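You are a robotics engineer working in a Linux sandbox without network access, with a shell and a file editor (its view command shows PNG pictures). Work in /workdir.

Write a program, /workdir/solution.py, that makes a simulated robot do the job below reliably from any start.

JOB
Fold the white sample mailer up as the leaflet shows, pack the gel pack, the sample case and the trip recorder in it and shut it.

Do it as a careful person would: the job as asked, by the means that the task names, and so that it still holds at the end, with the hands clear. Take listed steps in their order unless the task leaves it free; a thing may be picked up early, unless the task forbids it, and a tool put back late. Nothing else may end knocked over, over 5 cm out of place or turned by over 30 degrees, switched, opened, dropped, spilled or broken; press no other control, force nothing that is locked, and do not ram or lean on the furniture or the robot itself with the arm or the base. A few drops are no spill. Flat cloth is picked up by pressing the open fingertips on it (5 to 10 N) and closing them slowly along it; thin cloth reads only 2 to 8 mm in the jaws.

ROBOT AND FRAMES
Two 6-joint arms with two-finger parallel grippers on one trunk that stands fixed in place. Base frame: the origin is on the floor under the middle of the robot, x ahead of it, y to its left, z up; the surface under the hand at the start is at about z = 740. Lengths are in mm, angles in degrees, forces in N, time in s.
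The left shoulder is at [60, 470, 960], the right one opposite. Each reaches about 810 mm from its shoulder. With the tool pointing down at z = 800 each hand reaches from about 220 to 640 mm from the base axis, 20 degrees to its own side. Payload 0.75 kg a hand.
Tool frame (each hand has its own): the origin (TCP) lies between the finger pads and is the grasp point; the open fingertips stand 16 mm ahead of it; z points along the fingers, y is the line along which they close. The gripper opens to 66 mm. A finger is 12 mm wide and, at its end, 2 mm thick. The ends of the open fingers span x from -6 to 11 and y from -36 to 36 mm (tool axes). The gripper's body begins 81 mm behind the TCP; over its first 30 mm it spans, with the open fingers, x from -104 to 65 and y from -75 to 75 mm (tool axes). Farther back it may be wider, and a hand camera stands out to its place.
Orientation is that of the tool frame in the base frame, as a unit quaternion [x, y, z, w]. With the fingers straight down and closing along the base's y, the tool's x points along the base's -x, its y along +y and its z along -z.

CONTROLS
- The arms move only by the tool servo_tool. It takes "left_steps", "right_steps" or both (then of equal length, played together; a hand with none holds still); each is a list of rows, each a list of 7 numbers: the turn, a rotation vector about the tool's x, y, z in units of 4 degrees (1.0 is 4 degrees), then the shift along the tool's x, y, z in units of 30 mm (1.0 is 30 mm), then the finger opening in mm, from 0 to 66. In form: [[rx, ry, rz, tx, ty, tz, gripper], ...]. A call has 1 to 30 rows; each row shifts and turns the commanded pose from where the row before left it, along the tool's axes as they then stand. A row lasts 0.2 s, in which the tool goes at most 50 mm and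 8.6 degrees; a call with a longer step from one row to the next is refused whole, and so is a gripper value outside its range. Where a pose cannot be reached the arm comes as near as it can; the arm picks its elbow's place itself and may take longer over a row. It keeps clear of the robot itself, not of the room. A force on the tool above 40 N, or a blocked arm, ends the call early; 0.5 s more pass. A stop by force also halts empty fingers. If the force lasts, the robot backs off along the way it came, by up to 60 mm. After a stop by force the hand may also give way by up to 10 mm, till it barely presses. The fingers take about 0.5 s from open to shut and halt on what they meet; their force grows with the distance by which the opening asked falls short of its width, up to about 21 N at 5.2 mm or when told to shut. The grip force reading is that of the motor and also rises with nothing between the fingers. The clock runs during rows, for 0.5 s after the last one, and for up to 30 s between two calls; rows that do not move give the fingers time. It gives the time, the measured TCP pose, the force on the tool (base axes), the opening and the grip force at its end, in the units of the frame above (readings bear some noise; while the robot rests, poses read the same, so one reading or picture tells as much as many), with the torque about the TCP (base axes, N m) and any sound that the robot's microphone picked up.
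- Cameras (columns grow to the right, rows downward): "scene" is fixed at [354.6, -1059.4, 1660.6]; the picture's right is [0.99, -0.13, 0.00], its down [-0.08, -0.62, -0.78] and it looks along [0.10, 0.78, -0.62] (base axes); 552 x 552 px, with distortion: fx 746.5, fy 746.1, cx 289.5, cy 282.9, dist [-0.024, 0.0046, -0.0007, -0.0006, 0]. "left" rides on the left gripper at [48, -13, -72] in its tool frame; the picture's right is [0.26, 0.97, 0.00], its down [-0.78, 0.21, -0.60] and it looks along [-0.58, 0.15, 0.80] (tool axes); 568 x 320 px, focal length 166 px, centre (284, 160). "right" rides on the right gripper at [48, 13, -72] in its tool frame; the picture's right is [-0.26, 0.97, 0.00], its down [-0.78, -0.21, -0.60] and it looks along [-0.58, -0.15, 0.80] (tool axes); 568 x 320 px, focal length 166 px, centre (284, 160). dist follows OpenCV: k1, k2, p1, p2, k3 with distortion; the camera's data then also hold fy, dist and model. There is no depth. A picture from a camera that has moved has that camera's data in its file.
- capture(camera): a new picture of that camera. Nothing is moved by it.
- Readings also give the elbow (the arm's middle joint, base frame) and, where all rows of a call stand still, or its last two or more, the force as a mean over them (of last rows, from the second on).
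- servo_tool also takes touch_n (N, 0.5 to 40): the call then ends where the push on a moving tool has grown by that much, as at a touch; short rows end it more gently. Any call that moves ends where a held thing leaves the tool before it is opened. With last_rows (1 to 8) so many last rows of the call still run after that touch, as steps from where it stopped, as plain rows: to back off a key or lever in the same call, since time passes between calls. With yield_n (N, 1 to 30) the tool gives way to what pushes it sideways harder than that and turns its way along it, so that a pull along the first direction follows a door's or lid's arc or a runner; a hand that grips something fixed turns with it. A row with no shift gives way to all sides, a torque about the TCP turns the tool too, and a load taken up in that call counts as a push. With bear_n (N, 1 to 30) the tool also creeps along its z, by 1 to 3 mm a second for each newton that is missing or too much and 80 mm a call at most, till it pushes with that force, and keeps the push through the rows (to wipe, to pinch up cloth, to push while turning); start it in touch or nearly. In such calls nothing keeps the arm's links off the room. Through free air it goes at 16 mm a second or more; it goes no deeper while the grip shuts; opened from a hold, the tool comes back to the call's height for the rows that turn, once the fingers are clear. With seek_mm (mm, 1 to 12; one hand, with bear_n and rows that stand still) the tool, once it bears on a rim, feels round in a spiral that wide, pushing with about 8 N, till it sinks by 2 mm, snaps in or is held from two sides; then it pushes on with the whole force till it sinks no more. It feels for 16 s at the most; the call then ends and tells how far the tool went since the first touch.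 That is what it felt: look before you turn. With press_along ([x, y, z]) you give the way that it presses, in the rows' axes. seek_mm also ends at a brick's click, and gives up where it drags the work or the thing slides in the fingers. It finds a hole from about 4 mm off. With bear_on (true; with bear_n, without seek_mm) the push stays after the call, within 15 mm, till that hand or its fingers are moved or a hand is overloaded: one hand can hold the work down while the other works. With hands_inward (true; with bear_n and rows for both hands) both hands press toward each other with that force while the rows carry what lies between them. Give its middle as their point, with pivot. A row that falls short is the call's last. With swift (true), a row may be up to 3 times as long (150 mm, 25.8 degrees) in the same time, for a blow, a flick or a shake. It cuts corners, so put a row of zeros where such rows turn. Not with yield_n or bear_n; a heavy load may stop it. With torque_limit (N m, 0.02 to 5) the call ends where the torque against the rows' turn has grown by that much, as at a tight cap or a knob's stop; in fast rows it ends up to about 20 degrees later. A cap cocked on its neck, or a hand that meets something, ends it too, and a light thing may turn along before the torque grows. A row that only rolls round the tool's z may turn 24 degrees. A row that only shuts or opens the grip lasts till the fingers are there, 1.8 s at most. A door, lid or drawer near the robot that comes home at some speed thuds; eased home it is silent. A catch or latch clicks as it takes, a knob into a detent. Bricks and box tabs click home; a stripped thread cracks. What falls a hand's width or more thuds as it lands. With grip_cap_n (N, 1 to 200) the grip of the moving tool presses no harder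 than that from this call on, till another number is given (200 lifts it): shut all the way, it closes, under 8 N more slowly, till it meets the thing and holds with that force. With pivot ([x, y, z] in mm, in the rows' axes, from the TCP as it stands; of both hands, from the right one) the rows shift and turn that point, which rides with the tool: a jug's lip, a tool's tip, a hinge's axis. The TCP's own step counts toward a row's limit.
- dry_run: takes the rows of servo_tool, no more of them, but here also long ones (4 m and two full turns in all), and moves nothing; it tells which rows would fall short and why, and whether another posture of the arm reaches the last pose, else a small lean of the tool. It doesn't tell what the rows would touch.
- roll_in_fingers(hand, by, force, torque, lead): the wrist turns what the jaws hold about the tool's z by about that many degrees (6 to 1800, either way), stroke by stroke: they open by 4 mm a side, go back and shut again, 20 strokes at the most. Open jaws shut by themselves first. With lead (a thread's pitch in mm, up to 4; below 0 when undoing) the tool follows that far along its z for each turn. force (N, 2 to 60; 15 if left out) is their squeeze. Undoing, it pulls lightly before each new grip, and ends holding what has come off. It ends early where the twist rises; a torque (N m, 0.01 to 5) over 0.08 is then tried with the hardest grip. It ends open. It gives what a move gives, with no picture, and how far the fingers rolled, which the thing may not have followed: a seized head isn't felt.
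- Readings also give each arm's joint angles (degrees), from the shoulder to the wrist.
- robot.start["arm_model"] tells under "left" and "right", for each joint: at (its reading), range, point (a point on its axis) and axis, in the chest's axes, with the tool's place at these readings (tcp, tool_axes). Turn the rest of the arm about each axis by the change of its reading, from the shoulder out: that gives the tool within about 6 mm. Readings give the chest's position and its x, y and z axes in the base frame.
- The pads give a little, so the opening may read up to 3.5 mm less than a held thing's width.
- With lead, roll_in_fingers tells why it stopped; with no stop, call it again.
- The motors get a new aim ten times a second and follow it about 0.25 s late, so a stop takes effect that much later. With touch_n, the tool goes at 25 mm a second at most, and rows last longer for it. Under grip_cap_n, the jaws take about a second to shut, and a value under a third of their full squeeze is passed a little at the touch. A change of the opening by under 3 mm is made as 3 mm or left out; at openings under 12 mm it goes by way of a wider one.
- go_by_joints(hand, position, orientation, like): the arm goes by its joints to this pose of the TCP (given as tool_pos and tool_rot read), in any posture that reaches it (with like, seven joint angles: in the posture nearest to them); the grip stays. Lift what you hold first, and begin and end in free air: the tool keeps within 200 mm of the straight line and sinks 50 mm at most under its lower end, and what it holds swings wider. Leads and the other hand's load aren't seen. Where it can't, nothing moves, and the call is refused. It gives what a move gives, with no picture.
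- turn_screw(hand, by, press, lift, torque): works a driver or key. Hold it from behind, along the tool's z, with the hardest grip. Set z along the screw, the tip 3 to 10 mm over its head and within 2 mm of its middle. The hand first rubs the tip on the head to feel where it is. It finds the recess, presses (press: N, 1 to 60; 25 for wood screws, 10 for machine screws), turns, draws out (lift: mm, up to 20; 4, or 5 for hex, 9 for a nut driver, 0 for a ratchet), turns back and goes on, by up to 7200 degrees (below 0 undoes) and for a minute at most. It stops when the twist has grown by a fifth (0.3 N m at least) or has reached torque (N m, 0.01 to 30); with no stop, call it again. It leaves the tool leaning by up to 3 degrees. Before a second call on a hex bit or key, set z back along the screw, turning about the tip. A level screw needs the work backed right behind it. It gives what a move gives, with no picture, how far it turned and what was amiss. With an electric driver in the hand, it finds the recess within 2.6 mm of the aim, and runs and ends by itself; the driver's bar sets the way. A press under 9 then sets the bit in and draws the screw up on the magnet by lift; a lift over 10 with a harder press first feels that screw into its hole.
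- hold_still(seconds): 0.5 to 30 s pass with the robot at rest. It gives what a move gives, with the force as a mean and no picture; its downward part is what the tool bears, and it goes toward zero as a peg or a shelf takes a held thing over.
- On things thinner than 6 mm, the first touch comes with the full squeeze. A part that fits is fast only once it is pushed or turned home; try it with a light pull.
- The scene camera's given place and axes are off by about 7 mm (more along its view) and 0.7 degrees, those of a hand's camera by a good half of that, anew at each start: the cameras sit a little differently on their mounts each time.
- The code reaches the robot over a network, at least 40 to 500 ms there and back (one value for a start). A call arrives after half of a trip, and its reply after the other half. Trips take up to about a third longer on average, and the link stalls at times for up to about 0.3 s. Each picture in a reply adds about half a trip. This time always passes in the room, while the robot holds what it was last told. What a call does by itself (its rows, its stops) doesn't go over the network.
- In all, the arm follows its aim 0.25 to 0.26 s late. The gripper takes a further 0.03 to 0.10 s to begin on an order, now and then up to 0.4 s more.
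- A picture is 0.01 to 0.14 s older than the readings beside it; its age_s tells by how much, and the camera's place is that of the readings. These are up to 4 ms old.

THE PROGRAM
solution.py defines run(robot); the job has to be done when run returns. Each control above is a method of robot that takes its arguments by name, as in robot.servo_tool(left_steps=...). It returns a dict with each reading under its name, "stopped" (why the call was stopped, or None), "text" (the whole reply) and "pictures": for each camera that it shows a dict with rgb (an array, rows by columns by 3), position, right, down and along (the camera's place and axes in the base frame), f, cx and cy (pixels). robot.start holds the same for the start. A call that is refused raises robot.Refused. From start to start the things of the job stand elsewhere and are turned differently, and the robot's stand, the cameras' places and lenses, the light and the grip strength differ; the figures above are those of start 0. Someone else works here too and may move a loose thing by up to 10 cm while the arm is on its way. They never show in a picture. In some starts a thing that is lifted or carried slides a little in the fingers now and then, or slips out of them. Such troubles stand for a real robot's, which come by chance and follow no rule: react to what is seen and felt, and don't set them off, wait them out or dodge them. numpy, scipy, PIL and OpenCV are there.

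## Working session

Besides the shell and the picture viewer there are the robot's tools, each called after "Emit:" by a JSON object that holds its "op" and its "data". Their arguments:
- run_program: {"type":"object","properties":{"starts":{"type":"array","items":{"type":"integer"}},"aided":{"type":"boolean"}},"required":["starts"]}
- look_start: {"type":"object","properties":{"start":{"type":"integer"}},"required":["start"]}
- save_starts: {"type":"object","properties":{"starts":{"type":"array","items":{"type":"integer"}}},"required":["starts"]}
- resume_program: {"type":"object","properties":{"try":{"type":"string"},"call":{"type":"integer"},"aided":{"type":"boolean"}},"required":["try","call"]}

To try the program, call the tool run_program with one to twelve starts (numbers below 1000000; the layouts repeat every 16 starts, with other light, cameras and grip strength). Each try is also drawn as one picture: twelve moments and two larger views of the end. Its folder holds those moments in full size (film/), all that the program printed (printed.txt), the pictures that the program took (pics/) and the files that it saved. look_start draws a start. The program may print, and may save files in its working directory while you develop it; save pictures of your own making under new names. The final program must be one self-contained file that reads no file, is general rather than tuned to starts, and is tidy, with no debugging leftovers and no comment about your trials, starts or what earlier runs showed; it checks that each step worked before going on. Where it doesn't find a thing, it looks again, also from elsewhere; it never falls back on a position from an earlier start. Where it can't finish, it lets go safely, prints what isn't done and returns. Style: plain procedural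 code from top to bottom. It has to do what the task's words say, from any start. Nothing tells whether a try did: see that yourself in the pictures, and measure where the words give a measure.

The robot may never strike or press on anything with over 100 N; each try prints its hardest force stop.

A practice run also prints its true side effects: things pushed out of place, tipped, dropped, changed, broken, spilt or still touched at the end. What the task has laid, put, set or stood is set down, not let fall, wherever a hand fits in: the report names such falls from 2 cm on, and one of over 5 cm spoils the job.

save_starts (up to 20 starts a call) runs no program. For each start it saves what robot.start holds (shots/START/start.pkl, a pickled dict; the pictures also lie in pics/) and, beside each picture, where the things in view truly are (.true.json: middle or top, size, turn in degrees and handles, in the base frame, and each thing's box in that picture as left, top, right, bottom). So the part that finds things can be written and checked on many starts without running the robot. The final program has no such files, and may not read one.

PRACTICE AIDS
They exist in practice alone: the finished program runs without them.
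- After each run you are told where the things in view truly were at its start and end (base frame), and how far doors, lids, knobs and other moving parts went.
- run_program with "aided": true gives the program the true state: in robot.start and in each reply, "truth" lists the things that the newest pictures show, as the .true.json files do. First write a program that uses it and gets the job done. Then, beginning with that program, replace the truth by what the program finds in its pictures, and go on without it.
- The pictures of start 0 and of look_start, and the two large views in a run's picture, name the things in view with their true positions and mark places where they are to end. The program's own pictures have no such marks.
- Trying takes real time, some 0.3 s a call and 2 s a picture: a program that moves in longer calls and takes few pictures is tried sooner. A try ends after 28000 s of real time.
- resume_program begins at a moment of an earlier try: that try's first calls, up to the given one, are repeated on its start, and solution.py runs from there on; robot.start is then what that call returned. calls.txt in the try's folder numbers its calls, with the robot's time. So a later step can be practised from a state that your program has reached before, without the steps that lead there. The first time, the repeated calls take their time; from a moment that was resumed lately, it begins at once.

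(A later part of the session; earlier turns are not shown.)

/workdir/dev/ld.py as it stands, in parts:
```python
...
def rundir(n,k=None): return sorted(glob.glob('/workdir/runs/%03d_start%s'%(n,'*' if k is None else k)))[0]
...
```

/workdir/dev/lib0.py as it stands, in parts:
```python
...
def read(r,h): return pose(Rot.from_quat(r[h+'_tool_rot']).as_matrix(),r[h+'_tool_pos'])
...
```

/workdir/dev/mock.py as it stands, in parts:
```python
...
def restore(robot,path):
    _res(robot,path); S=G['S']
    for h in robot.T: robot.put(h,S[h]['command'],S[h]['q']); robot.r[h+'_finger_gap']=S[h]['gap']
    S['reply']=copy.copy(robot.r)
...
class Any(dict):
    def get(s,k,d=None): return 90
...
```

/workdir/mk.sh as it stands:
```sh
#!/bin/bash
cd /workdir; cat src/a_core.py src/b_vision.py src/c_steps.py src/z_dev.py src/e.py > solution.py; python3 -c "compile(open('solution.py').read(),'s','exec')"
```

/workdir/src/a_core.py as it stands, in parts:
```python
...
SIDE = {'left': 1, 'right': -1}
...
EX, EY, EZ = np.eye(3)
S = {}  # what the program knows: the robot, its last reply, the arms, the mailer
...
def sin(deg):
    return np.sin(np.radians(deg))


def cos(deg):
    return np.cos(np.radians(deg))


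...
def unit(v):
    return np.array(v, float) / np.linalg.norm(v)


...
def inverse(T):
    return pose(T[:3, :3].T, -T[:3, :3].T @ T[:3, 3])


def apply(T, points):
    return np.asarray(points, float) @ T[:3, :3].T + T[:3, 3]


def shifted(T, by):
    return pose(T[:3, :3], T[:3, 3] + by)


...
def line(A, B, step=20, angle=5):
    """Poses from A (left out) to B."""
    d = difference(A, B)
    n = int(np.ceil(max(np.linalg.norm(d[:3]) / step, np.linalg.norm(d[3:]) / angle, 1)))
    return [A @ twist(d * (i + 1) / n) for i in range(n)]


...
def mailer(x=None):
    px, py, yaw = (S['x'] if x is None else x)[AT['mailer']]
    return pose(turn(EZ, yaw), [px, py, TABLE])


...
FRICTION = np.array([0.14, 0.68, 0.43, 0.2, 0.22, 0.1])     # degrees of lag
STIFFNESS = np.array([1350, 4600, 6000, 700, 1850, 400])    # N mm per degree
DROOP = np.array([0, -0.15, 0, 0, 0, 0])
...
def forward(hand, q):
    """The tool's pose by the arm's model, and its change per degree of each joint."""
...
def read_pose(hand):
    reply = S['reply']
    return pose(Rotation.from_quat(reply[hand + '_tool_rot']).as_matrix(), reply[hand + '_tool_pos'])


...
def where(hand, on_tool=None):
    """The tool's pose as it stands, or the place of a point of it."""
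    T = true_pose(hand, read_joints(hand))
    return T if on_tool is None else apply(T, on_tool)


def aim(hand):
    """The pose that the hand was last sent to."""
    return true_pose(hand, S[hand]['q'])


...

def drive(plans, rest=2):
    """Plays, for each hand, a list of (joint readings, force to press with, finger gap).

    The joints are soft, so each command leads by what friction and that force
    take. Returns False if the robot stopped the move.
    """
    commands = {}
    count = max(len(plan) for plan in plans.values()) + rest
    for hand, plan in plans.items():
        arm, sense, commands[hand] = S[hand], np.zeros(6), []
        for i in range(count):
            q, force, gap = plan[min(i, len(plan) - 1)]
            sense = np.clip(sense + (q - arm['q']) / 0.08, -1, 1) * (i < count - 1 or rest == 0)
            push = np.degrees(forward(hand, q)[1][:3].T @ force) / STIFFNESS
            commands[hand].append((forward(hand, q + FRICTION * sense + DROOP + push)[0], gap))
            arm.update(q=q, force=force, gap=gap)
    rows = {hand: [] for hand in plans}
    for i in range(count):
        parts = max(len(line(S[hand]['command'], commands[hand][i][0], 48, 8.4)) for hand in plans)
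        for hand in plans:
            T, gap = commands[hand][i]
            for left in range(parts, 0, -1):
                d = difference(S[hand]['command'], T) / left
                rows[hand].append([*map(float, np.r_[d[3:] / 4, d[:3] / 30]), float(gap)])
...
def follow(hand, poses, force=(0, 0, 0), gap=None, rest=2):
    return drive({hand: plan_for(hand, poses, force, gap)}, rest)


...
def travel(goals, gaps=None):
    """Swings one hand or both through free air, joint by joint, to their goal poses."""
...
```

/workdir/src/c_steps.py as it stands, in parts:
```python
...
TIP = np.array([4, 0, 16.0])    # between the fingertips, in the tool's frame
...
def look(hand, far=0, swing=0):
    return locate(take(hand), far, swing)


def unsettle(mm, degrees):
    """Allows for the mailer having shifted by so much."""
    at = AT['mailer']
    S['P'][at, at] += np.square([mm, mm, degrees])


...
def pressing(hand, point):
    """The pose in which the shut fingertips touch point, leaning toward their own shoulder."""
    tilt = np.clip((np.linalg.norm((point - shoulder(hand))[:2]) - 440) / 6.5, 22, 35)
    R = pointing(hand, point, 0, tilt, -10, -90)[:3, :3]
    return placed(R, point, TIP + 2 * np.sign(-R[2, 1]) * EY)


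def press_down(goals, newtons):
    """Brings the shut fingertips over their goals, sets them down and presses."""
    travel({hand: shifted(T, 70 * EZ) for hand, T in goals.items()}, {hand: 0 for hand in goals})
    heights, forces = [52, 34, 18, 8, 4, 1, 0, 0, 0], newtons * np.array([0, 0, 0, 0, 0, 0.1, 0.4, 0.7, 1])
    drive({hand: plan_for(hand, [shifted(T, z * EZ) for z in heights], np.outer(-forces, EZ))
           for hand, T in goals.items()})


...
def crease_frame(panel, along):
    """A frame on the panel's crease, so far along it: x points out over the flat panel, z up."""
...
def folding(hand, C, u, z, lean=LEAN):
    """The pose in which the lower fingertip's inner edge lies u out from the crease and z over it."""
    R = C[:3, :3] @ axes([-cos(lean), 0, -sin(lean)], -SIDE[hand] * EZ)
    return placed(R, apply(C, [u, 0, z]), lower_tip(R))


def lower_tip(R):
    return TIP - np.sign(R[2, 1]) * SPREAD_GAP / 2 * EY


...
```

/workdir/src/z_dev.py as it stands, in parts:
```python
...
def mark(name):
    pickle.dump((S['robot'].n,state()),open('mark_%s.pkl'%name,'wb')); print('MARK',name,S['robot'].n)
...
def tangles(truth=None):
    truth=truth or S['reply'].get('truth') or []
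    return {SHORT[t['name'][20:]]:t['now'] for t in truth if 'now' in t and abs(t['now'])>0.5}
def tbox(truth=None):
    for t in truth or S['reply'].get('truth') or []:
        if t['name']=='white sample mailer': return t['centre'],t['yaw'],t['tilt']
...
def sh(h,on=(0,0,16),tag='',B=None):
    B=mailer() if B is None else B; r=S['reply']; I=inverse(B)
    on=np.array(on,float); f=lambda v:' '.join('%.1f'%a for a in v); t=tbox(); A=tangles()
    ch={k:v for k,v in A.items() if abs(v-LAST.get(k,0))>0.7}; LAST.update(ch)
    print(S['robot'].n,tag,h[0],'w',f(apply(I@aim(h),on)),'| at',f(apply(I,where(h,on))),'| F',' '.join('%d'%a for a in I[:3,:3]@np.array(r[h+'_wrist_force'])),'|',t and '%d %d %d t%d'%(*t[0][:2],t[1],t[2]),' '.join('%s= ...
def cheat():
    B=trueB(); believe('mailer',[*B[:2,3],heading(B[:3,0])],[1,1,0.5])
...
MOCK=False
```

Emit:
{"op": "resume_program", "data": {"try": "014_start3", "call": 34, "aided": true}}

```text
start 3: the program ran to its end; ended at 135 s after 24 calls; force stops 0; side effects: none; picture: runs/020_start3/film.png
truly, at the start (base frame, mm): white sample mailer middle [391.0, -35.0, 741.0], turned -17.0 degrees; gel pack middle [458.0, 293.0, 751.0], turned -65.0 degrees; white sample mailer inside top [391.0, -33.0, 743.0], turned -17.0 degrees; sample case middle [498.0, -301.0, 752.0], turned 46.0 degrees; trip recorder middle [362.0, -284.0, 749.0], turned -139.0 degrees; white sample mailer left back ear middle [305.0, 72.0, 741.0], turned to 0.0 degrees (shut 90.0, open 0.0); white sample mailer inner wall middle [354.0, -157.0, 741.0], turned to 0.0 degrees (shut 90.0, open 0.0); white sample mailer left lid wing middle [337.0, 142.0, 741.0], turned to 0.0 degrees (shut 90.0, open 0.0); white sample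 mailer wall top middle [361.0, -134.0, 741.0], turned to -0.0 degrees (shut 90.0, open 0.0); white sample mailer back wall middle [413.0, 40.0, 741.0], turned to -0.0 degrees (shut 90.0, open 0.0); white sample mailer front wall middle [368.0, -110.0, 741.0], turned to -0.0 degrees (shut 90.0, open 0.0); white sample mailer lid middle [434.0, 110.0, 741.0], turned to -0.0 degrees (shut 90.0, open 0.0); white sample mailer left side middle [282.0, -2.0, 741.0], turned to 0.0 degrees (shut 90.0, open 0.0); white sample mailer right front ear middle [476.0, -144.0, 741.0], turned to -0.0 degrees (shut 90.0, open 0.0); white sample mailer lid flap middle [454.0, 176.0, 741.0], turned to 0.0 degrees (shut 90.0, open 0.0); white sample mailer left front ear middle [259.0, -79.0, 741.0], turned to -0.0 degrees (shut 90.0, open 0.0)
truly, at the end (base frame, mm): white sample mailer middle [386.0, -3.0, 741.0], turned -85.0 degrees; gel pack middle [458.0, 293.0, 751.0], turned -65.0 degrees; white sample mailer inside top [388.0, -3.0, 743.0], turned -85.0 degrees; sample case middle [498.0, -301.0, 752.0], turned 46.0 degrees; trip recorder middle [362.0, -284.0, 749.0], turned -139.0 degrees; white sample mailer right side middle [396.0, -115.0, 742.0], turned to 0.6 degrees (shut 90.0, open 0.0); white sample mailer right back ear middle [473.0, -108.0, 742.0], turned to 0.6 degrees (shut 90.0, open 0.0); white sample mailer left side middle [376.0, 110.0, 742.0], turned to 0.1 degrees (shut 90.0, open 0.0); white sample mailer front wall middle [308.0, -10.0, 742.0], turned to 0.4 degrees (shut 90.0, open 0.0); white sample mailer back wall middle [464.0, 4.0, 741.0], turned to 0.0 degrees (shut 90.0, open 0.0); white sample mailer right front ear middle [316.0, -122.0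, 742.0], turned to 0.3 degrees (shut 90.0, open 0.0); white sample mailer wall top middle [283.0, -12.0, 742.0], turned to -0.0 degrees (shut 90.0, open 0.0); white sample mailer left front ear middle [296.0, 103.0, 742.0], turned to 0.0 degrees (shut 90.0, open 0.0); white sample mailer left back ear middle [453.0, 117.0, 742.0], turned to 0.2 degrees (shut 90.0, open 0.0); white sample mailer inner wall middle [259.0, -14.0, 742.0], turned to -0.0 degrees (shut 90.0, open 0.0); white sample mailer right lid wing middle [548.0, -91.0, 742.0], turned to 0.8 degrees (shut 90.0, open 0.0)
truly, parts that move: white sample mailer left back ear turns from 90 (shut) to 0 (open) degrees: 0 at the start, 0 to 0.3 on the way, 0.2 at the end; white sample mailer inner wall turns from 90 (shut) to 0 (open) degrees: 0 at the start, 0 to 0 on the way, -0 at the end; white sample mailer left lid wing turns from 90 (shut) to 0 (open) degrees: 0 at the start, 0 to 0.8 on the way, 0.8 at the end; white sample mailer wall top turns from 90 (shut) to 0 (open) degrees: -0 at the start, -0 to -0 on the way, -0 at the end; white sample mailer back wall turns from 90 (shut) to 0 (open) degrees: -0 at the start, -0 to 0.1 on the way, 0 at the end; white sample mailer front wall turns from 90 (shut) to 0 (open) degrees: -0 at the start, -0 to 0.4 on the way, 0.4 at the end; white sample mailer lid turns from 90 (shut) to 0 (open) degrees: -0 at the start, -0.1 to -0 on the way, -0.1 at the end; white sample mailer left side turns from 90 (shut) to 0 (open) degrees: 0 at the start, 0 to 0.3 on the way, 0.1 at the end
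37 hold r w 23.4 1.0 3.7 | at 26.0 3.7 2.1 | F 2 -2 17 | 387 -4 -85 t0 
True [386.   -5.2 -85. ] ([387.0, -4.0, 741.0], -85.0, 0) [ 34.4  19.8 113.5  44.   34.1   9.3] [50.4 42.  89.4 12.9 26.2 66.2]
39 down l w 48.1 0.0 -0.5 | at 48.3 3.5 -1.1 | F -1 -2 -1 | 387 -4 -85 t0 
40 lift l w 43.1 0.0 -0.5 | at 42.0 5.2 -0.6 | F 3 -4 -1 | 387 -5 -85 t0 
41 lift l w 42.3 0.0 7.7 | at 29.9 14.2 12.9 | F 0 1 0 | 387 -5 -85 t0 
42 lift l w 27.1 0.0 33.0 | at 20.9 14.7 30.4 | F -1 -1 -1 | 387 -5 -85 t0 
43 off l w 55.1 -0.0 20.0 | at 55.7 3.0 22.5 | F 0 -1 0 | 387 -4 -85 t0 
43 holder r w 23.6 2.2 3.8 | at 26.2 4.8 2.0 | F -2 1 17 | 387 -4 -85 t0 
MARK l 46
49 hold l w -23.3 0.7 3.7 | at -26.0 -3.5 2.6 | F 1 1 16 | 388 -5 -85 t0 
True [386.7  -4.5 -84.9] ([388.0, -5.0, 741.0], -85.0, 0) [ 29.6  24.2 105.8  43.2  43.   -6.4] [51.7 42.9 87.5 10.7 28.3 73. ]
51 down r w 48.1 -0.0 -0.5 | at 48.6 3.9 -2.0 | F -1 2 0 | 388 -5 -85 t0 wR=1
52 lift r w 43.1 -0.0 -0.5 | at 42.3 1.2 -1.4 | F 2 0 0 | 388 -5 -85 t0 
53 lift r w 42.3 -0.0 7.7 | at 32.4 -5.5 8.3 | F -1 0 -2 | 388 -5 -85 t0 
54 lift r w 27.1 -0.0 33.0 | at 21.2 -6.3 28.8 | F 0 2 -3 | 388 -5 -85 t0 
55 off r w 55.1 -0.0 20.0 | at 57.7 2.6 19.7 | F -1 3 0 | 388 -5 -85 t0 
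55 holder l w -22.8 0.0 3.7 | at -25.5 -4.1 2.5 | F 2 0 17 | 388 -5 -85 t0 
MARK r 58
```

```bash
cd /workdir; python3 - <<'E'
s=open('src/a_core.py').read()
old=s[s.index("            sense = np.clip(sense + (q - arm['q'])"):s.index("            arm.update(q=q, force=force, gap=gap)")]
new="""            push, before = give(hand, q, force), give(hand, arm['q'], arm['force'])
            sense = np.clip(sense + (q + push - arm['q'] - before) / 0.08, -1, 1) * (i < count - 1 or rest == 0)
            commands[hand].append((forward(hand, q + FRICTION * sense + DROOP + push)[0], gap))
"""
s=s.replace(old,new)
s=s.replace("def drive(plans","""def give(hand, q, force):
    \"\"\"How far the joints give when the fingertips press with that force.\"\"\"
    return np.degrees(forward(hand, q)[1][:3].T @ force) / STIFFNESS


def drive(plans""")
open('src/a_core.py','w').write(s)
E
cat > src/e.py <<'E'
def main(robot):
    restore(robot,'/workdir/runs/014_start3/mark_A1.pkl')
    hand,panel,o='left','left side','right'
    C,w=crease_frame(panel,0)
    travel({hand:folding(hand,C,w+30,80)},{hand:66})
    press_down({o:pressing(o,apply(mailer(),[25*SIDE[hand],0,3]))},18); unsettle(2,1); sh(o,TIP,'hold')
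    look(hand); mark('held')
    for lean in (45,60,75):
      for down,sq in ((2,6),(2,10),(8,6),(8,10),(8,14)):
        if not MOCK: cheat()
        C,w=crease_frame(panel,0); out=C[:3,0]
        f=lambda u,z:folding(hand,C,u,z,lean)
        on=lower_tip(f(0,0)[:3,:3])
        way=line(aim(hand),f(w+6,15))+[f(w+6,z) for z in (8,3,0,-.5,-.5)]
        follow(hand,way,np.outer([0]*(len(way)-1)+[-down],EZ),gap=66 if lean==45 and 0 else 30,rest=1)
        sh_=np.array([0,0,0,.3,.6,1,1])
        follow(hand,[f(w+u,-.5) for u in (4,2,0,0,0,0,0)],np.outer(-sq*sh_,out)-down*EZ,rest=0)
        p0=apply(inverse(C),where(hand,on)); F0=C[:3,:3].T@S['reply']['left_wrist_force']
        follow(hand,[f(w*cos(a),w*sin(a)) for a in (0,3,6,9,12,12)],-sq*out+1.5*EZ,rest=0)
        p1=apply(inverse(C),where(hand,on)); F1=C[:3,:3].T@S['reply']['left_wrist_force']
        print(lean,down,sq,p0,F0.round(),p1,F1.round(),tangles().get('sL'),tbox()[0])
        follow(hand,[f(w,9),f(w+4,9),f(w+9,12),f(w+10,20)],np.outer([-sq/2,0,0,0],out))
E
./mk.sh; python3 dev/mock.py 3 | grep -v "^[467]"
```

```text
MARK held 38
   !! call 39 hands 115 low 14 leaflet 459 pitch 30
   !! call 40 hands 97 low 15 leaflet 459 pitch 33
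   !! call 43 hands 112 low 14 leaflet 458 pitch 33
   !! call 44 hands 91 low 15 leaflet 459 pitch 33
   !! call 47 hands 112 low 8 leaflet 458 pitch 33
   !! call 48 hands 102 low 10 leaflet 459 pitch 33
   !! call 51 hands 112 low 8 leaflet 458 pitch 33
   !! call 52 hands 96 low 10 leaflet 459 pitch 33
   !! call 55 hands 112 low 8 leaflet 458 pitch 33
   !! call 56 hands 90 low 10 leaflet 459 pitch 33
time 116 calls 63
```

Emit:
{"op": "resume_program", "data": {"try": "014_start3", "call": 34, "aided": true}}

```text
start 3: the program ran to its end; ended at 207 s after 64 calls; force stops 0; side effects: mailer is still touched; picture: runs/021_start3/film.png
truly, at the start (base frame, mm): white sample mailer middle [391.0, -35.0, 741.0], turned -17.0 degrees; gel pack middle [458.0, 293.0, 751.0], turned -65.0 degrees; white sample mailer inside top [391.0, -33.0, 743.0], turned -17.0 degrees; sample case middle [498.0, -301.0, 752.0], turned 46.0 degrees; trip recorder middle [362.0, -284.0, 749.0], turned -139.0 degrees; white sample mailer left back ear middle [305.0, 72.0, 741.0], turned to 0.0 degrees (shut 90.0, open 0.0); white sample mailer inner wall middle [354.0, -157.0, 741.0], turned to 0.0 degrees (shut 90.0, open 0.0); white sample mailer left lid wing middle [337.0, 142.0, 741.0], turned to 0.0 degrees (shut 90.0, open 0.0); white sample mailer wall top middle [361.0, -134.0, 741.0], turned to -0.0 degrees (shut 90.0, open 0.0); white sample mailer back wall middle [413.0, 40.0, 741.0], turned to -0.0 degrees (shut 90.0, open 0.0); white sample mailer front wall middle [368.0, -110.0, 741.0], turned to -0.0 degrees (shut 90.0, open 0.0); white sample mailer lid middle [434.0, 110.0, 741.0], turned to -0.0 degrees (shut 90.0, open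 0.0); white sample mailer left side middle [282.0, -2.0, 741.0], turned to 0.0 degrees (shut 90.0, open 0.0); white sample mailer right front ear middle [476.0, -144.0, 741.0], turned to -0.0 degrees (shut 90.0, open 0.0); white sample mailer lid flap middle [454.0, 176.0, 741.0], turned to 0.0 degrees (shut 90.0, open 0.0); white sample mailer left front ear middle [259.0, -79.0, 741.0], turned to -0.0 degrees (shut 90.0, open 0.0)
truly, at the end (base frame, mm): white sample mailer middle [389.0, -8.0, 741.0], turned -85.0 degrees; gel pack middle [458.0, 293.0, 751.0], turned -65.0 degrees; white sample mailer inside top [391.0, -8.0, 743.0], turned -85.0 degrees; sample case middle [498.0, -301.0, 752.0], turned 46.0 degrees; trip recorder middle [362.0, -284.0, 749.0], turned -139.0 degrees; white sample mailer left side middle [379.0, 104.0, 741.0], turned to 0.0 degrees (shut 90.0, open 0.0); white sample mailer right side middle [400.0, -121.0, 742.0], turned to 0.1 degrees (shut 90.0, open 0.0); white sample mailer back wall middle [467.0, -1.0, 742.0], turned to 0.2 degrees (shut 90.0, open 0.0); white sample mailer left back ear middle [456.0, 111.0, 742.0], turned to 0.3 degrees (shut 90.0, open 0.0); white sample mailer front wall middle [312.0, -16.0, 742.0], turned to 0.3 degrees (shut 90.0, open 0.0); white sample mailer left front ear middle [299.0, 96.0, 742.0], turned to 0.1 degrees (shut 90.0, open 0.0); white sample mailer right back ear middle [477.0, -113.0, 742.0], turned to 0.5 degrees (shut 90.0, open 0.0); white sample mailer wall top middle [287.0, -18.0, 742.0], turned to -0.0 degrees (shut 90.0, open 0.0); white sample mailer right front ear middle [320.0, -128.0, 742.0], turned to 0.3 degrees (shut 90.0, open 0.0); white sample mailer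 inner wall middle [262.0, -20.0, 742.0], turned to -0.0 degrees (shut 90.0, open 0.0); white sample mailer lid middle [540.0, 6.0, 742.0], turned to -0.2 degrees (shut 90.0, open 0.0)
truly, parts that move: white sample mailer left back ear turns from 90 (shut) to 0 (open) degrees: 0 at the start, 0 to 0.3 on the way, 0.3 at the end; white sample mailer inner wall turns from 90 (shut) to 0 (open) degrees: 0 at the start, 0 to 0 on the way, -0 at the end; white sample mailer left lid wing turns from 90 (shut) to 0 (open) degrees: 0 at the start, 0 to 0.8 on the way, 0.8 at the end; white sample mailer wall top turns from 90 (shut) to 0 (open) degrees: -0 at the start, -0 to -0 on the way, -0 at the end; white sample mailer back wall turns from 90 (shut) to 0 (open) degrees: -0 at the start, -0 to 0.2 on the way, 0.2 at the end; white sample mailer front wall turns from 90 (shut) to 0 (open) degrees: -0 at the start, -0 to 0.4 on the way, 0.3 at the end; white sample mailer lid turns from 90 (shut) to 0 (open) degrees: -0 at the start, -0.2 to -0 on the way, -0.2 at the end; white sample mailer left side turns from 90 (shut) to 0 (open) degrees: 0 at the start, 0 to 11.5 on the way, 0 at the end
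37 hold r w 23.4 1.0 3.7 | at 26.8 3.5 2.1 | F 3 -3 16 | 387 -5 -85 t0 
MARK held 38
45 2 6 [41.9  5.4  1. ] [ 6.  0. -3.] [32.9 11.3 14. ] [-3. -5. -7.] None [387.0, -5.0, 741.0]
45 2 10 [41.2  5.8  1.3] [ 9. -1. -4.] [28.6 17.7 13.8] [-2. -2. -7.] None [387.0, -6.0, 741.0]
45 8 6 [42.1  7.4  0.6] [8. 4. 2.] [40.6  6.5  8.7] [ -1.  -6. -12.] 9.8 [387.0, -6.0, 741.0]
45 8 10 [41.2  6.8  1.3] [10. -0.  2.] [39.9  6.7  9.5] [  4.  -5. -10.] 10.9 [387.0, -6.0, 741.0]
45 8 14 [40.6  6.1  1.8] [12. -1.  2.] [23.7 25.1 14.6] [ 0.  1. -7.] None [389.0, -8.0, 741.0]
60 2 6 [41.8  3.6  1.1] [ 6. -1. -4.] [40.5  3.8  9. ] [  1.  -4. -10.] 10.5 [389.0, -8.0, 741.0]
60 2 10 [41.2  4.   1.4] [ 8. -1. -3.] [39.7  3.4  9.1] [  5.  -3. -10.] 10.2 [389.0, -8.0, 741.0]
60 8 6 [41.4  7.8  0.5] [6. 1. 2.] [32.7 10.4 13.5] [-0.  1. -5.] None [389.0, -8.0, 741.0]
60 8 10 [41.2  8.6  0.8] [10.  2.  3.] [40.   7.8  8.6] [  7.  -1. -10.] 9.8 [389.0, -8.0, 741.0]
60 8 14 [24.  25.3  3.8] [ 0.  0. -2.] [21.  19.4 17.4] [-0.  0. -7.] None [389.0, -8.0, 741.0]
75 2 6 [41.4  7.6 -0.3] [ 3.  0. -4.] [32.2 10.8 12.7] [ 0.  0. -7.] None [389.0, -8.0, 741.0]
75 2 10 [41.   5.1  0.2] [ 8. -0. -4.] [39.9  5.3  9.6] [  5.  -3. -11.] 11.5 [389.0, -8.0, 741.0]
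75 8 6 [41.4  8.   0.7] [7. 4. 0.] [33.5  9.7 13.1] [-1. -0. -7.] None [389.0, -8.0, 741.0]
75 8 10 [40.8  8.5  0.4] [11.  3.  2.] [39.4  7.8  8.3] [ 7.  0. -8.] 9.5 [389.0, -8.0, 741.0]
75 8 14 [40.6  8.2  0.2] [16.  4.  1.] [18.2 20.3 16.5] [-0. -0. -7.] None [389.0, -8.0, 741.0]
```

```bash
cd /workdir; cat > src/e.py <<'E'
def main(robot):
    restore(robot,'/workdir/runs/021_start3/mark_held.pkl')
    hand,panel,o='left','left side','right'
    for lean in (52,68):
      for down,sq,rad in ((3,4,0),(3,7,0),(3,10,0),(3,4,1),(3,7,1),(3,10,1),(7,7,0),(7,10,0),(7,10,1)):
        if not MOCK: cheat()
        C,w=crease_frame(panel,0); out=C[:3,0]
        f=lambda u,z:folding(hand,C,u,z,lean)
        on=lower_tip(f(0,0)[:3,:3]); at=lambda:apply(inverse(C),where(hand,on))
        way=line(aim(hand),f(w+5,15))+[f(w+5,z) for z in (8,3,0,-1,-1.5,-1.5)]
        follow(hand,way,np.outer([0]*(len(way)-1)+[-down],EZ),gap=40,rest=2)
        pd=at()
        q=S[hand]['q']; t=forward(hand,q)[1][:3,0]; dq=(pd[0]-w)/(t@-out); tu=unit(t*np.sign(t@-out))
        drive({hand:[(q+np.eye(6)[0]*dq*a,tu*sq*b-down*EZ,40) for a,b in ((.5,0),(1,.1),(1,.4),(1,.7),(1,1),(1,1))]},rest=0)
        p0=at(); F0=C[:3,:3].T@S['reply']['left_wrist_force']; T=aim(hand)
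        push=-out*sq/abs(tu@out) if rad else tu*sq
        follow(hand,[shifted(T,out*w*(cos(a)-1)+EZ*(w*sin(a)+1)) for a in (1,4,7,10,10)],[tu*sq]+[push]*4,rest=0)
        p1=at(); F1=C[:3,:3].T@S['reply']['left_wrist_force']
        print(lean,down,sq,rad,pd,p0,F0.round(),p1,F1.round(),tangles().get('sL'),tbox()[0][:2])
        follow(hand,[f(w,9),f(w+4,9),f(w+9,12),f(w+10,20)],np.outer([-sq/2,0,0,0],out))
E
./mk.sh; python3 dev/mock.py 3 | grep -v "^[4567]"
```

```text
   !! call 39 hands 104 low 24 leaflet 453 pitch 27
   !! call 43 hands 102 low 24 leaflet 453 pitch 27
   !! call 44 hands 93 low 24 leaflet 448 pitch 28
   !! call 47 hands 102 low 24 leaflet 453 pitch 27
   !! call 48 hands 88 low 23 leaflet 448 pitch 28
   !! call 51 hands 102 low 24 leaflet 453 pitch 27
   !! call 55 hands 102 low 24 leaflet 453 pitch 27
   !! call 56 hands 93 low 24 leaflet 448 pitch 28
   !! call 59 hands 102 low 24 leaflet 453 pitch 27
   !! call 60 hands 88 low 23 leaflet 448 pitch 28
   !! call 63 hands 102 low 20 leaflet 453 pitch 27
   !! call 64 hands 91 low 21 leaflet 447 pitch 27
   !! call 67 hands 102 low 20 leaflet 453 pitch 27
   !! call 68 hands 85 low 20 leaflet 447 pitch 27
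   !! call 71 hands 102 low 20 leaflet 453 pitch 27
   !! call 72 hands 85 low 20 leaflet 447 pitch 27
time 131 calls 72
```

Emit:
{"op": "resume_program", "data": {"try": "021_start3", "call": 38, "aided": true}}

```text
start 3: the program ran to its end; ended at 230 s after 72 calls; force stops 1, the hardest at 40 N; side effects: mailer is still touched; picture: runs/022_start3/film.png
truly, at the start (base frame, mm): white sample mailer middle [391.0, -35.0, 741.0], turned -17.0 degrees; gel pack middle [458.0, 293.0, 751.0], turned -65.0 degrees; white sample mailer inside top [391.0, -33.0, 743.0], turned -17.0 degrees; sample case middle [498.0, -301.0, 752.0], turned 46.0 degrees; trip recorder middle [362.0, -284.0, 749.0], turned -139.0 degrees; white sample mailer left back ear middle [305.0, 72.0, 741.0], turned to 0.0 degrees (shut 90.0, open 0.0); white sample mailer inner wall middle [354.0, -157.0, 741.0], turned to 0.0 degrees (shut 90.0, open 0.0); white sample mailer left lid wing middle [337.0, 142.0, 741.0], turned to 0.0 degrees (shut 90.0, open 0.0); white sample mailer wall top middle [361.0, -134.0, 741.0], turned to -0.0 degrees (shut 90.0, open 0.0); white sample mailer back wall middle [413.0, 40.0, 741.0], turned to -0.0 degrees (shut 90.0, open 0.0); white sample mailer front wall middle [368.0, -110.0, 741.0], turned to -0.0 degrees (shut 90.0, open 0.0); white sample mailer lid middle [434.0, 110.0, 741.0], turned to -0.0 degrees (shut 90.0, open 0.0); white sample mailer left side middle [282.0, -2.0, 741.0], turned to 0.0 degrees (shut 90.0, open 0.0); white sample mailer right front ear middle [476.0, -144.0, 741.0], turned to -0.0 degrees (shut 90.0, open 0.0); white sample mailer lid flap middle [454.0, 176.0, 741.0], turned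 to 0.0 degrees (shut 90.0, open 0.0); white sample mailer left front ear middle [259.0, -79.0, 741.0], turned to -0.0 degrees (shut 90.0, open 0.0)
truly, at the end (base frame, mm): white sample mailer middle [393.0, -45.0, 741.0], turned -66.0 degrees; gel pack middle [458.0, 293.0, 751.0], turned -65.0 degrees; white sample mailer inside top [395.0, -44.0, 743.0], turned -66.0 degrees; sample case middle [498.0, -301.0, 752.0], turned 46.0 degrees; trip recorder middle [362.0, -284.0, 749.0], turned -139.0 degrees; white sample mailer left side middle [347.0, 59.0, 742.0], turned to 0.3 degrees (shut 90.0, open 0.0); white sample mailer back wall middle [465.0, -12.0, 742.0], turned to 0.0 degrees (shut 90.0, open 0.0); white sample mailer left back ear middle [418.0, 90.0, 742.0], turned to 0.7 degrees (shut 90.0, open 0.0); white sample mailer front wall middle [322.0, -77.0, 742.0], turned to 0.0 degrees (shut 90.0, open 0.0); white sample mailer left front ear middle [274.0, 25.0, 742.0], turned to 0.2 degrees (shut 90.0, open 0.0); white sample mailer wall top middle [299.0, -87.0, 742.0], turned to -0.0 degrees (shut 90.0, open 0.0); white sample mailer right side middle [440.0, -148.0, 742.0], turned to 0.4 degrees (shut 90.0, open 0.0); white sample mailer right back ear middle [510.0, -116.0, 742.0], turned to 0.5 degrees (shut 90.0, open 0.0); white sample mailer inner wall middle [277.0, -97.0, 742.0], turned to -0.0 degrees (shut 90.0, open 0.0); white sample mailer right front ear middle [366.0, -181.0, 742.0], turned to 0.3 degrees (shut 90.0, open 0.0); white sample mailer lid middle [531.0, 17.0, 742.0], turned to -0.0 degrees (shut 90.0, open 0.0)
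truly, parts that move: white sample mailer left back ear turns from 90 (shut) to 0 (open) degrees: 0 at the start, 0 to 0.8 on the way, 0.7 at the end; white sample mailer inner wall turns from 90 (shut) to 0 (open) degrees: 0 at the start, 0 to 0 on the way, -0 at the end; white sample mailer left lid wing turns from 90 (shut) to 0 (open) degrees: 0 at the start, 0 to 0.8 on the way, 0.8 at the end; white sample mailer wall top turns from 90 (shut) to 0 (open) degrees: -0 at the start, -0 to -0 on the way, -0 at the end; white sample mailer back wall turns from 90 (shut) to 0 (open) degrees: -0 at the start, -0 to 0.3 on the way, 0 at the end; white sample mailer front wall turns from 90 (shut) to 0 (open) degrees: -0 at the start, -0 to 0.4 on the way, 0 at the end; white sample mailer lid turns from 90 (shut) to 0 (open) degrees: -0 at the start, -0.3 to -0 on the way, -0 at the end; white sample mailer left side turns from 90 (shut) to 0 (open) degrees: 0 at the start, -0.2 to 4 on the way, 0.3 at the end
52 3 4 0 [47.3  1.9  2.1] [47.5  2.1  2.2] [ 3. -7.  7.] [36.7 17.6  8.4] [-2. -3. -8.] None [386.0, -5.0]
52 3 7 0 [47.7  2.5  2.1] [47.5  2.7  2.2] [  3. -10.   8.] [30.9 28.   8.4] [-3. -3. -7.] None [386.0, -6.0]
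52 3 10 0 [47.8  3.7  1.9] [46.5  5.7  2.1] [ 7. -8. 10.] [36.1 24.4  5.5] [  1.  -7. -10.] 4.0 [387.0, -7.0]
52 3 4 1 [47.3  4.   2. ] [47.2  4.2  2.1] [ 4. -5.  4.] [34.6 16.3 13.1] [-1. -1. -7.] None [387.0, -7.0]
52 3 7 1 [47.8  3.8  2.1] [47.2  5.4  2.1] [ 5. -7.  7.] [27.5 24.  14.4] [-1. -0. -6.] 0.7 [387.0, -8.0]
52 3 10 1 [48.7  3.8  2.2] [47.6  5.9  2.2] [ 9. -9. 12.] [20.5 30.  17.6] [ 0. -1. -6.] None [388.0, -11.0]
52 7 7 0 [48.7  3.4  1.9] [48.4  3.6  2. ] [  7. -10.  12.] [31.1 30.5 10.1] [-3. -2. -7.] None [388.0, -11.0]
69 STOP stopped in row 3 (right hand): the force on the tool passed its limit at 40 N (the readings are from after the stop); the commanded pose is now the measured one
52 7 10 0 [49.3  3.7  1.5] [48.6  4.5  2.1] [ 5. -5.  6.] [36.7 24.1  2.8] [-1. -2.  0.] None [388.0, -15.0]
52 7 10 1 [49.  -1.8  1.7] [48.5 -1.3  2.2] [ 10. -10.  18.] [20.5 25.6 17.4] [-2. -2. -7.] None [385.0, -28.0]
68 3 4 0 [50.4 -2.6  0.6] [41.5 14.8  0.6] [ 5. -9. 14.] [38.5 24.3  4.9] [ 1.  1. -7.] None [385.0, -28.0]
68 3 7 0 [50.  -2.7  0.6] [45.2  8.3  0.5] [ 7. -5.  8.] [35.1 32.7  5.3] [-2. -1. -7.] None [385.0, -30.0]
68 3 10 0 [49.6 -2.2  0.3] [43.7 12.   0.6] [ 6. -8. 10.] [34.6 43.   4.2] [-0.  1. -7.] None [384.0, -34.0]
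68 3 4 1 [50.9 -1.1  0.6] [43.  24.2  0.5] [ 5. -2.  7.] [28.6 26.9 14.8] [-3. -0. -7.] None [385.0, -35.0]
68 3 7 1 [49.5 -2.4  0.4] [39.7 31.1  0.3] [-1. -2.  5.] [20.2 26.9 21.2] [ 1.  0. -8.] 1.4 [387.0, -38.0]
68 3 10 1 [49.2 -2.2  0.3] [39.6 44.3  0.4] [ 5. -1.  3.] [ 7.7 34.6 31.8] [ 0.  1. -7.] None [393.0, -44.0]
68 7 7 0 [49.6 -2.8  0.3] [47.2  4.8  0.8] [  3. -11.  11.] [41.5 46.2  4.2] [ 0.  0. -7.] None [393.0, -44.0]
68 7 10 0 [49.5 -2.   0.3] [45.9 10.3  0.5] [  7. -12.  11.] [39.7 53.6  4.1] [-1.  0. -9.] None [393.0, -44.0]
68 7 10 1 [49.2 -0.5  0.4] [45.1 19.3  0.3] [  2. -10.  11.] [ 1.7 38.5 38. ] [-0. -0. -7.] None [393.0, -45.0]
```

```bash
cd /workdir; cat > dev/t3.py <<'E'
exec(open('/workdir/dev/ld.py').read())
import sys
for n,sel in ((20,(38,39,40,41)),(21,(39,40,41,59,60,61,67,68)),(22,(39,40,41,43,44,45))):
  REC,st=pickle.load(open(rundir(n)+'/rec.pkl','rb')); S.update(st)
  for c in REC:
    if c['n'] in sel:
      S['reply']=r=c['r']; h='left'; T=where(h); g=r['left_finger_gap']
      print(n,c['n'],g,apply(T,[4,g/2,16]),apply(read_pose(h),[4,g/2,16]),r['left_wrist_force'],r['left_torque'],r['left_grip_force'],np.round(r['right_wrist_force']),where('right',TIP),tbox(r['truth'])[0])
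E
python3 dev/t3.py
```

```text
20 39 29.3 [370.4 133.6 740.6] [372.2 136.3 742.4] [2.1, -0.9, -1.6] [-0.1, 0.02, 0.06] 0.1 [-2. -3. 16.] [393.4 -30.5 741.2] [387.0, -4.0, 741.0]
20 40 31.2 [369.2 128.  740.6] [370.9 130.6 742.4] [4.3, 4.0, -1.4] [0.22, -0.05, -0.1] 3.0 [-3. -7. 16.] [393.4 -30.7 741.2] [387.0, -5.0, 741.0]
20 41 30.0 [361.4 114.6 754.3] [363.2 117.1 756.2] [-1.3, -0.2, -0.7] [0.12, -0.25, 0.04] 0.0 [-3. -8. 16.] [393.4 -30.6 741.2] [387.0, -5.0, 741.0]
21 39 29.4 [369.9 134.3 741. ] [372.4 138.4 742.3] [2.4, 0.2, -2.0] [-0.25, 0.13, -0.04] 0.1 [-2. -2. 16.] [393.  -31.6 742.1] [387.0, -5.0, 741.0]
21 40 31.0 [369.1 127.7 742.1] [371.6 131.7 743.4] [-0.7, 6.0, -3.3] [0.43, -0.08, -0.04] 2.4 [-2. -2. 17.] [393.  -31.7 742.1] [387.0, -5.0, 741.0]
21 41 30.0 [364.  117.9 755.5] [366.8 121.8 756.9] [5.4, -3.0, -6.7] [-0.15, 0.07, -0.16] 0.1 [-2. -2. 16.] [393.1 -31.8 742.1] [387.0, -5.0, 741.0]
21 59 29.6 [371.5 132.8 740.6] [373.4 135.5 742.3] [-3.1, 1.5, -0.3] [0.02, -0.23, 0.19] 0.0 [-1. -3. 18.] [395.3 -34.1 742.1] [389.0, -8.0, 741.0]
21 60 31.2 [372.8 125.  742.3] [374.7 127.7 744.1] [0.0, 6.1, -4.1] [0.28, -0.25, -0.06] 2.8 [-2. -3. 18.] [395.3 -34.3 742. ] [389.0, -8.0, 741.0]
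21 61 31.0 [372.8 123.5 750.3] [374.7 126.1 752.1] [3.5, 1.6, -9.5] [0.08, -0.21, 0.17] 2.5 [-1. -3. 19.] [395.3 -34.2 742. ] [389.0, -8.0, 741.0]
21 67 28.7 [373.2 132.4 740.5] [375.1 135.2 742.2] [1.3, -2.6, 1.2] [-0.06, -0.11, 0.07] 0.0 [-4. -5. 18.] [395.6 -34.4 742.1] [389.0, -8.0, 741.0]
21 68 31.0 [369.4 124.2 741.8] [371.3 126.8 743.6] [-1.3, 5.5, 1.9] [0.12, 0.15, -0.28] 2.3 [-4. -6. 19.] [395.6 -34.6 742. ] [389.0, -8.0, 741.0]
22 39 39.7 [371.7 136.8 740.6] [373.6 140.4 742.1] [0.5, 2.3, 8.1] [0.29, -0.01, -0.06] 0.1 [-4. -3. 16.] [393.2 -31.8 742. ] [387.0, -5.0, 741.0]
22 40 39.7 [371.5 137.  740.7] [373.4 140.6 742.2] [6.6, 3.7, 6.8] [0.32, -0.11, -0.06] 0.1 [-1. -3. 17.] [393.2 -31.8 742.1] [387.0, -5.0, 741.0]
22 41 40.1 [357.2 125.1 746.8] [359.2 128.4 748.4] [3.6, -1.8, -7.6] [0.11, -0.16, 0.21] 0.1 [-2. -3. 16.] [393.  -31.8 742.1] [386.0, -5.0, 741.0]
22 43 39.5 [371.1 137.1 740.7] [373.  140.7 742.2] [1.2, 0.9, 5.5] [0.27, 0.04, -0.05] 0.1 [-1. -1. 17.] [393.1 -31.8 742. ] [386.0, -5.0, 741.0]
22 44 39.7 [371.  137.  740.7] [372.9 140.6 742.2] [9.8, 4.2, 7.7] [0.41, -0.19, -0.08] 0.2 [-2. -2. 18.] [393.1 -31.9 742. ] [386.0, -5.0, 741.0]
22 45 40.1 [347.5 118.3 746.8] [349.6 121.5 748.5] [3.3, -2.7, -7.2] [0.08, -0.16, 0.21] 0.0 [-2. -2. 18.] [393.2 -32.1 742.1] [386.0, -6.0, 741.0]
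```

```bash
cd /workdir; cat > src/e.py <<'E'
def main(robot):
    restore(robot,'/workdir/runs/021_start3/mark_held.pkl')
    hand,panel,o='left','left side','right'
    for lean in (55,70):
      for down,sq,rad in ((1,4,0),(1,6,0),(1,4,1),(1,6,1),(3,6,0),(3,8,0),(3,6,1),(3,8,1)):
        if not MOCK: cheat()
        C,w=crease_frame(panel,0); out=C[:3,0]
        f=lambda u,z:folding(hand,C,u,z,lean)
        on=lower_tip(f(0,0)[:3,:3]); at=lambda:apply(inverse(C),where(hand,on))
        way=line(aim(hand),f(w+3,15))+[f(w+3,z) for z in (8,3,0,-1,-1,-1)]
        follow(hand,way,np.outer([0]*(len(way)-1)+[-down],EZ),gap=30,rest=2)
        pd=at()
        q=S[hand]['q']; t=forward(hand,q)[1][:3,0]; dq=(pd[0]-w+1)/(t@-out); tu=unit(t*np.sign(t@-out))
        drive({hand:[(q+np.eye(6)[0]*dq*a,tu*sq*b-down*EZ,30) for a,b in ((.5,0),(1,.2),(1,.6),(1,1),(1,1))]},rest=0)
        p0=at(); F0=C[:3,:3].T@S['reply']['left_wrist_force']; T=aim(hand); g0=S['reply']['left_grip_force']
        push=-out*sq*1.2 if rad else tu*sq
        follow(hand,[shifted(T,out*w*(cos(a)-1)+EZ*(w*sin(a))) for a in (1,4,7,10,10)],[tu*sq]+[push]*4,rest=0)
        p1=at(); F1=C[:3,:3].T@S['reply']['left_wrist_force']
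        print(lean,down,sq,rad,pd,p0,F0.round(),g0,p1,S['reply']['left_grip_force'],tangles().get('sL'),tbox()[0][:2])
        follow(hand,[f(w,9),f(w+4,9),f(w+9,12),f(w+10,20)],np.outer([-sq/2,0,0,0],out))
E
./mk.sh; python3 dev/mock.py 3 | grep -v "^[4567]" | tail -1
```

```text
time 113 calls 64
```

Emit:
{"op": "resume_program", "data": {"try": "021_start3", "call": 38, "aided": true}}

```text
start 3: the program ran to its end; ended at 211 s after 64 calls; force stops 0; side effects: mailer is still touched; picture: runs/023_start3/film.png
truly, at the start (base frame, mm): white sample mailer middle [391.0, -35.0, 741.0], turned -17.0 degrees; gel pack middle [458.0, 293.0, 751.0], turned -65.0 degrees; white sample mailer inside top [391.0, -33.0, 743.0], turned -17.0 degrees; sample case middle [498.0, -301.0, 752.0], turned 46.0 degrees; trip recorder middle [362.0, -284.0, 749.0], turned -139.0 degrees; white sample mailer left back ear middle [305.0, 72.0, 741.0], turned to 0.0 degrees (shut 90.0, open 0.0); white sample mailer inner wall middle [354.0, -157.0, 741.0], turned to 0.0 degrees (shut 90.0, open 0.0); white sample mailer left lid wing middle [337.0, 142.0, 741.0], turned to 0.0 degrees (shut 90.0, open 0.0); white sample mailer wall top middle [361.0, -134.0, 741.0], turned to -0.0 degrees (shut 90.0, open 0.0); white sample mailer back wall middle [413.0, 40.0, 741.0], turned to -0.0 degrees (shut 90.0, open 0.0); white sample mailer front wall middle [368.0, -110.0, 741.0], turned to -0.0 degrees (shut 90.0, open 0.0); white sample mailer lid middle [434.0, 110.0, 741.0], turned to -0.0 degrees (shut 90.0, open 0.0); white sample mailer left side middle [282.0, -2.0, 741.0], turned to 0.0 degrees (shut 90.0, open 0.0); white sample mailer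 right front ear middle [476.0, -144.0, 741.0], turned to -0.0 degrees (shut 90.0, open 0.0); white sample mailer lid flap middle [454.0, 176.0, 741.0], turned to 0.0 degrees (shut 90.0, open 0.0); white sample mailer left front ear middle [259.0, -79.0, 741.0], turned to -0.0 degrees (shut 90.0, open 0.0)
truly, at the end (base frame, mm): white sample mailer middle [387.0, -7.0, 741.0], turned -84.0 degrees; gel pack middle [458.0, 293.0, 751.0], turned -65.0 degrees; white sample mailer inside top [388.0, -7.0, 743.0], turned -84.0 degrees; sample case middle [498.0, -301.0, 752.0], turned 46.0 degrees; trip recorder middle [362.0, -284.0, 749.0], turned -139.0 degrees; white sample mailer left side middle [374.0, 106.0, 742.0], turned to 0.5 degrees (shut 90.0, open 0.0); white sample mailer right side middle [399.0, -119.0, 742.0], turned to 0.1 degrees (shut 90.0, open 0.0); white sample mailer back wall middle [465.0, 2.0, 742.0], turned to 0.2 degrees (shut 90.0, open 0.0); white sample mailer left back ear middle [452.0, 114.0, 742.0], turned to 0.2 degrees (shut 90.0, open 0.0); white sample mailer left front ear middle [295.0, 97.0, 742.0], turned to 0.0 degrees (shut 90.0, open 0.0); white sample mailer front wall middle [309.0, -15.0, 742.0], turned to 0.3 degrees (shut 90.0, open 0.0); white sample mailer right back ear middle [476.0, -110.0, 742.0], turned to 0.5 degrees (shut 90.0, open 0.0); white sample mailer wall top middle [284.0, -18.0, 742.0], turned to -0.0 degrees (shut 90.0, open 0.0); white sample mailer right front ear middle [319.0, -128.0, 742.0], turned to 0.3 degrees (shut 90.0, open 0.0); white sample mailer inner wall middle [260.0, -21.0, 742.0], turned to -0.0 degrees (shut 90.0, open 0.0); white sample mailer lid middle [537.0, 10.0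, 742.0], turned to -0.2 degrees (shut 90.0, open 0.0)
truly, parts that move: white sample mailer left back ear turns from 90 (shut) to 0 (open) degrees: 0 at the start, 0 to 0.3 on the way, 0.2 at the end; white sample mailer inner wall turns from 90 (shut) to 0 (open) degrees: 0 at the start, 0 to 0 on the way, -0 at the end; white sample mailer left lid wing turns from 90 (shut) to 0 (open) degrees: 0 at the start, 0 to 0.8 on the way, 0.8 at the end; white sample mailer wall top turns from 90 (shut) to 0 (open) degrees: -0 at the start, -0 to -0 on the way, -0 at the end; white sample mailer back wall turns from 90 (shut) to 0 (open) degrees: -0 at the start, -0 to 0.2 on the way, 0.2 at the end; white sample mailer front wall turns from 90 (shut) to 0 (open) degrees: -0 at the start, -0 to 0.4 on the way, 0.3 at the end; white sample mailer lid turns from 90 (shut) to 0 (open) degrees: -0 at the start, -0.2 to -0 on the way, -0.2 at the end; white sample mailer left side turns from 90 (shut) to 0 (open) degrees: 0 at the start, 0 to 8.1 on the way, 0.5 at the end
55 1 4 0 [45.4  2.5  0. ] [42.7 10.3 -1. ] [ 1. -4. -0.] 0.1 [35.5 19.8  7. ] 0.1 0.8 [387.0, -5.0]
55 1 6 0 [47.1  3.7 -1. ] [42.1 11.7 -0.9] [ 3. -4.  2.] 0.1 [41.2 16.8  3.1] 2.2 5.0 [386.0, -5.0]
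55 1 4 1 [46.4  3.2 -0.9] [43.1 10.6 -1. ] [ 2.  0. -1.] 0.1 [35.5 13.7  9.4] 0.0 0.7 [386.0, -5.0]
55 1 6 1 [46.8  3.8 -0.6] [42.3 12.5 -0.8] [ 2. -6.  3.] 0.5 [40.9 12.4  4.8] 3.7 7.2 [387.0, -6.0]
55 3 6 0 [46.5  3.3 -0.4] [42.4 10.3 -0.9] [ 0. -7.  3.] 0.1 [31.  27.2  6.8] 0.1 0.7 [387.0, -6.0]
55 3 8 0 [47.   4.7 -1.1] [42.6 12.2 -0.9] [ 3. -4.  2.] 0.0 [41.6 16.2  3.1] 3.3 4.9 [387.0, -6.0]
55 3 6 1 [47.3  4.2 -1.1] [42.3 12.3 -0.9] [ 4. -3.  5.] 0.2 [41.2 12.9  4.3] 2.8 6.8 [387.0, -6.0]
55 3 8 1 [47.7  4.1 -1.1] [42.4 13.2 -1.1] [ 4. -2.  2.] 0.1 [40.6 13.7  4.5] 4.2 7.1 [387.0, -6.0]
70 1 4 0 [47.3  4.2 -1.4] [42.3 11.4 -1.2] [-2. -8.  0.] 1.2 [41.6 15.5  3. ] 2.3 5.1 [387.0, -6.0]
70 1 6 0 [46.9  4.6 -1.2] [42.  14.1 -1.2] [ 1. -7.  3.] 1.3 [32.4 26.8  5.8] 0.1 0.7 [386.0, -6.0]
70 1 4 1 [46.9  3.8 -0.7] [41.9 13.4 -1.2] [ 1. -5. -0.] 1.3 [37.  14.6  8.4] 0.1 None [386.0, -6.0]
70 1 6 1 [46.6  4.1 -0.5] [42.  14.7 -1.1] [ 0. -7.  3.] 1.2 [41.3 15.   4.5] 2.3 7.4 [387.0, -6.0]
70 3 6 0 [48.1  4.8 -1.1] [42.1 12.9 -1.2] [-0. -9.  2.] 1.1 [31.7 30.   5.9] 0.1 0.8 [386.0, -6.0]
70 3 8 0 [47.1  4.1 -1.4] [42.1 14.8 -1. ] [ 2. -8.  6.] 1.4 [40.9 21.6  1.9] 4.1 1.7 [386.0, -6.0]
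70 3 6 1 [47.2  5.3 -1.3] [41.7 15.4 -1.3] [ 3. -4.  3.] 0.7 [40.6 15.2  4. ] 2.2 8.1 [387.0, -7.0]
70 3 8 1 [46.9  3.5 -1.6] [42.6 12.4 -1.2] [ 2. -8.  5.] 0.5 [41.  12.8  4.4] 3.5 7.1 [387.0, -7.0]
```

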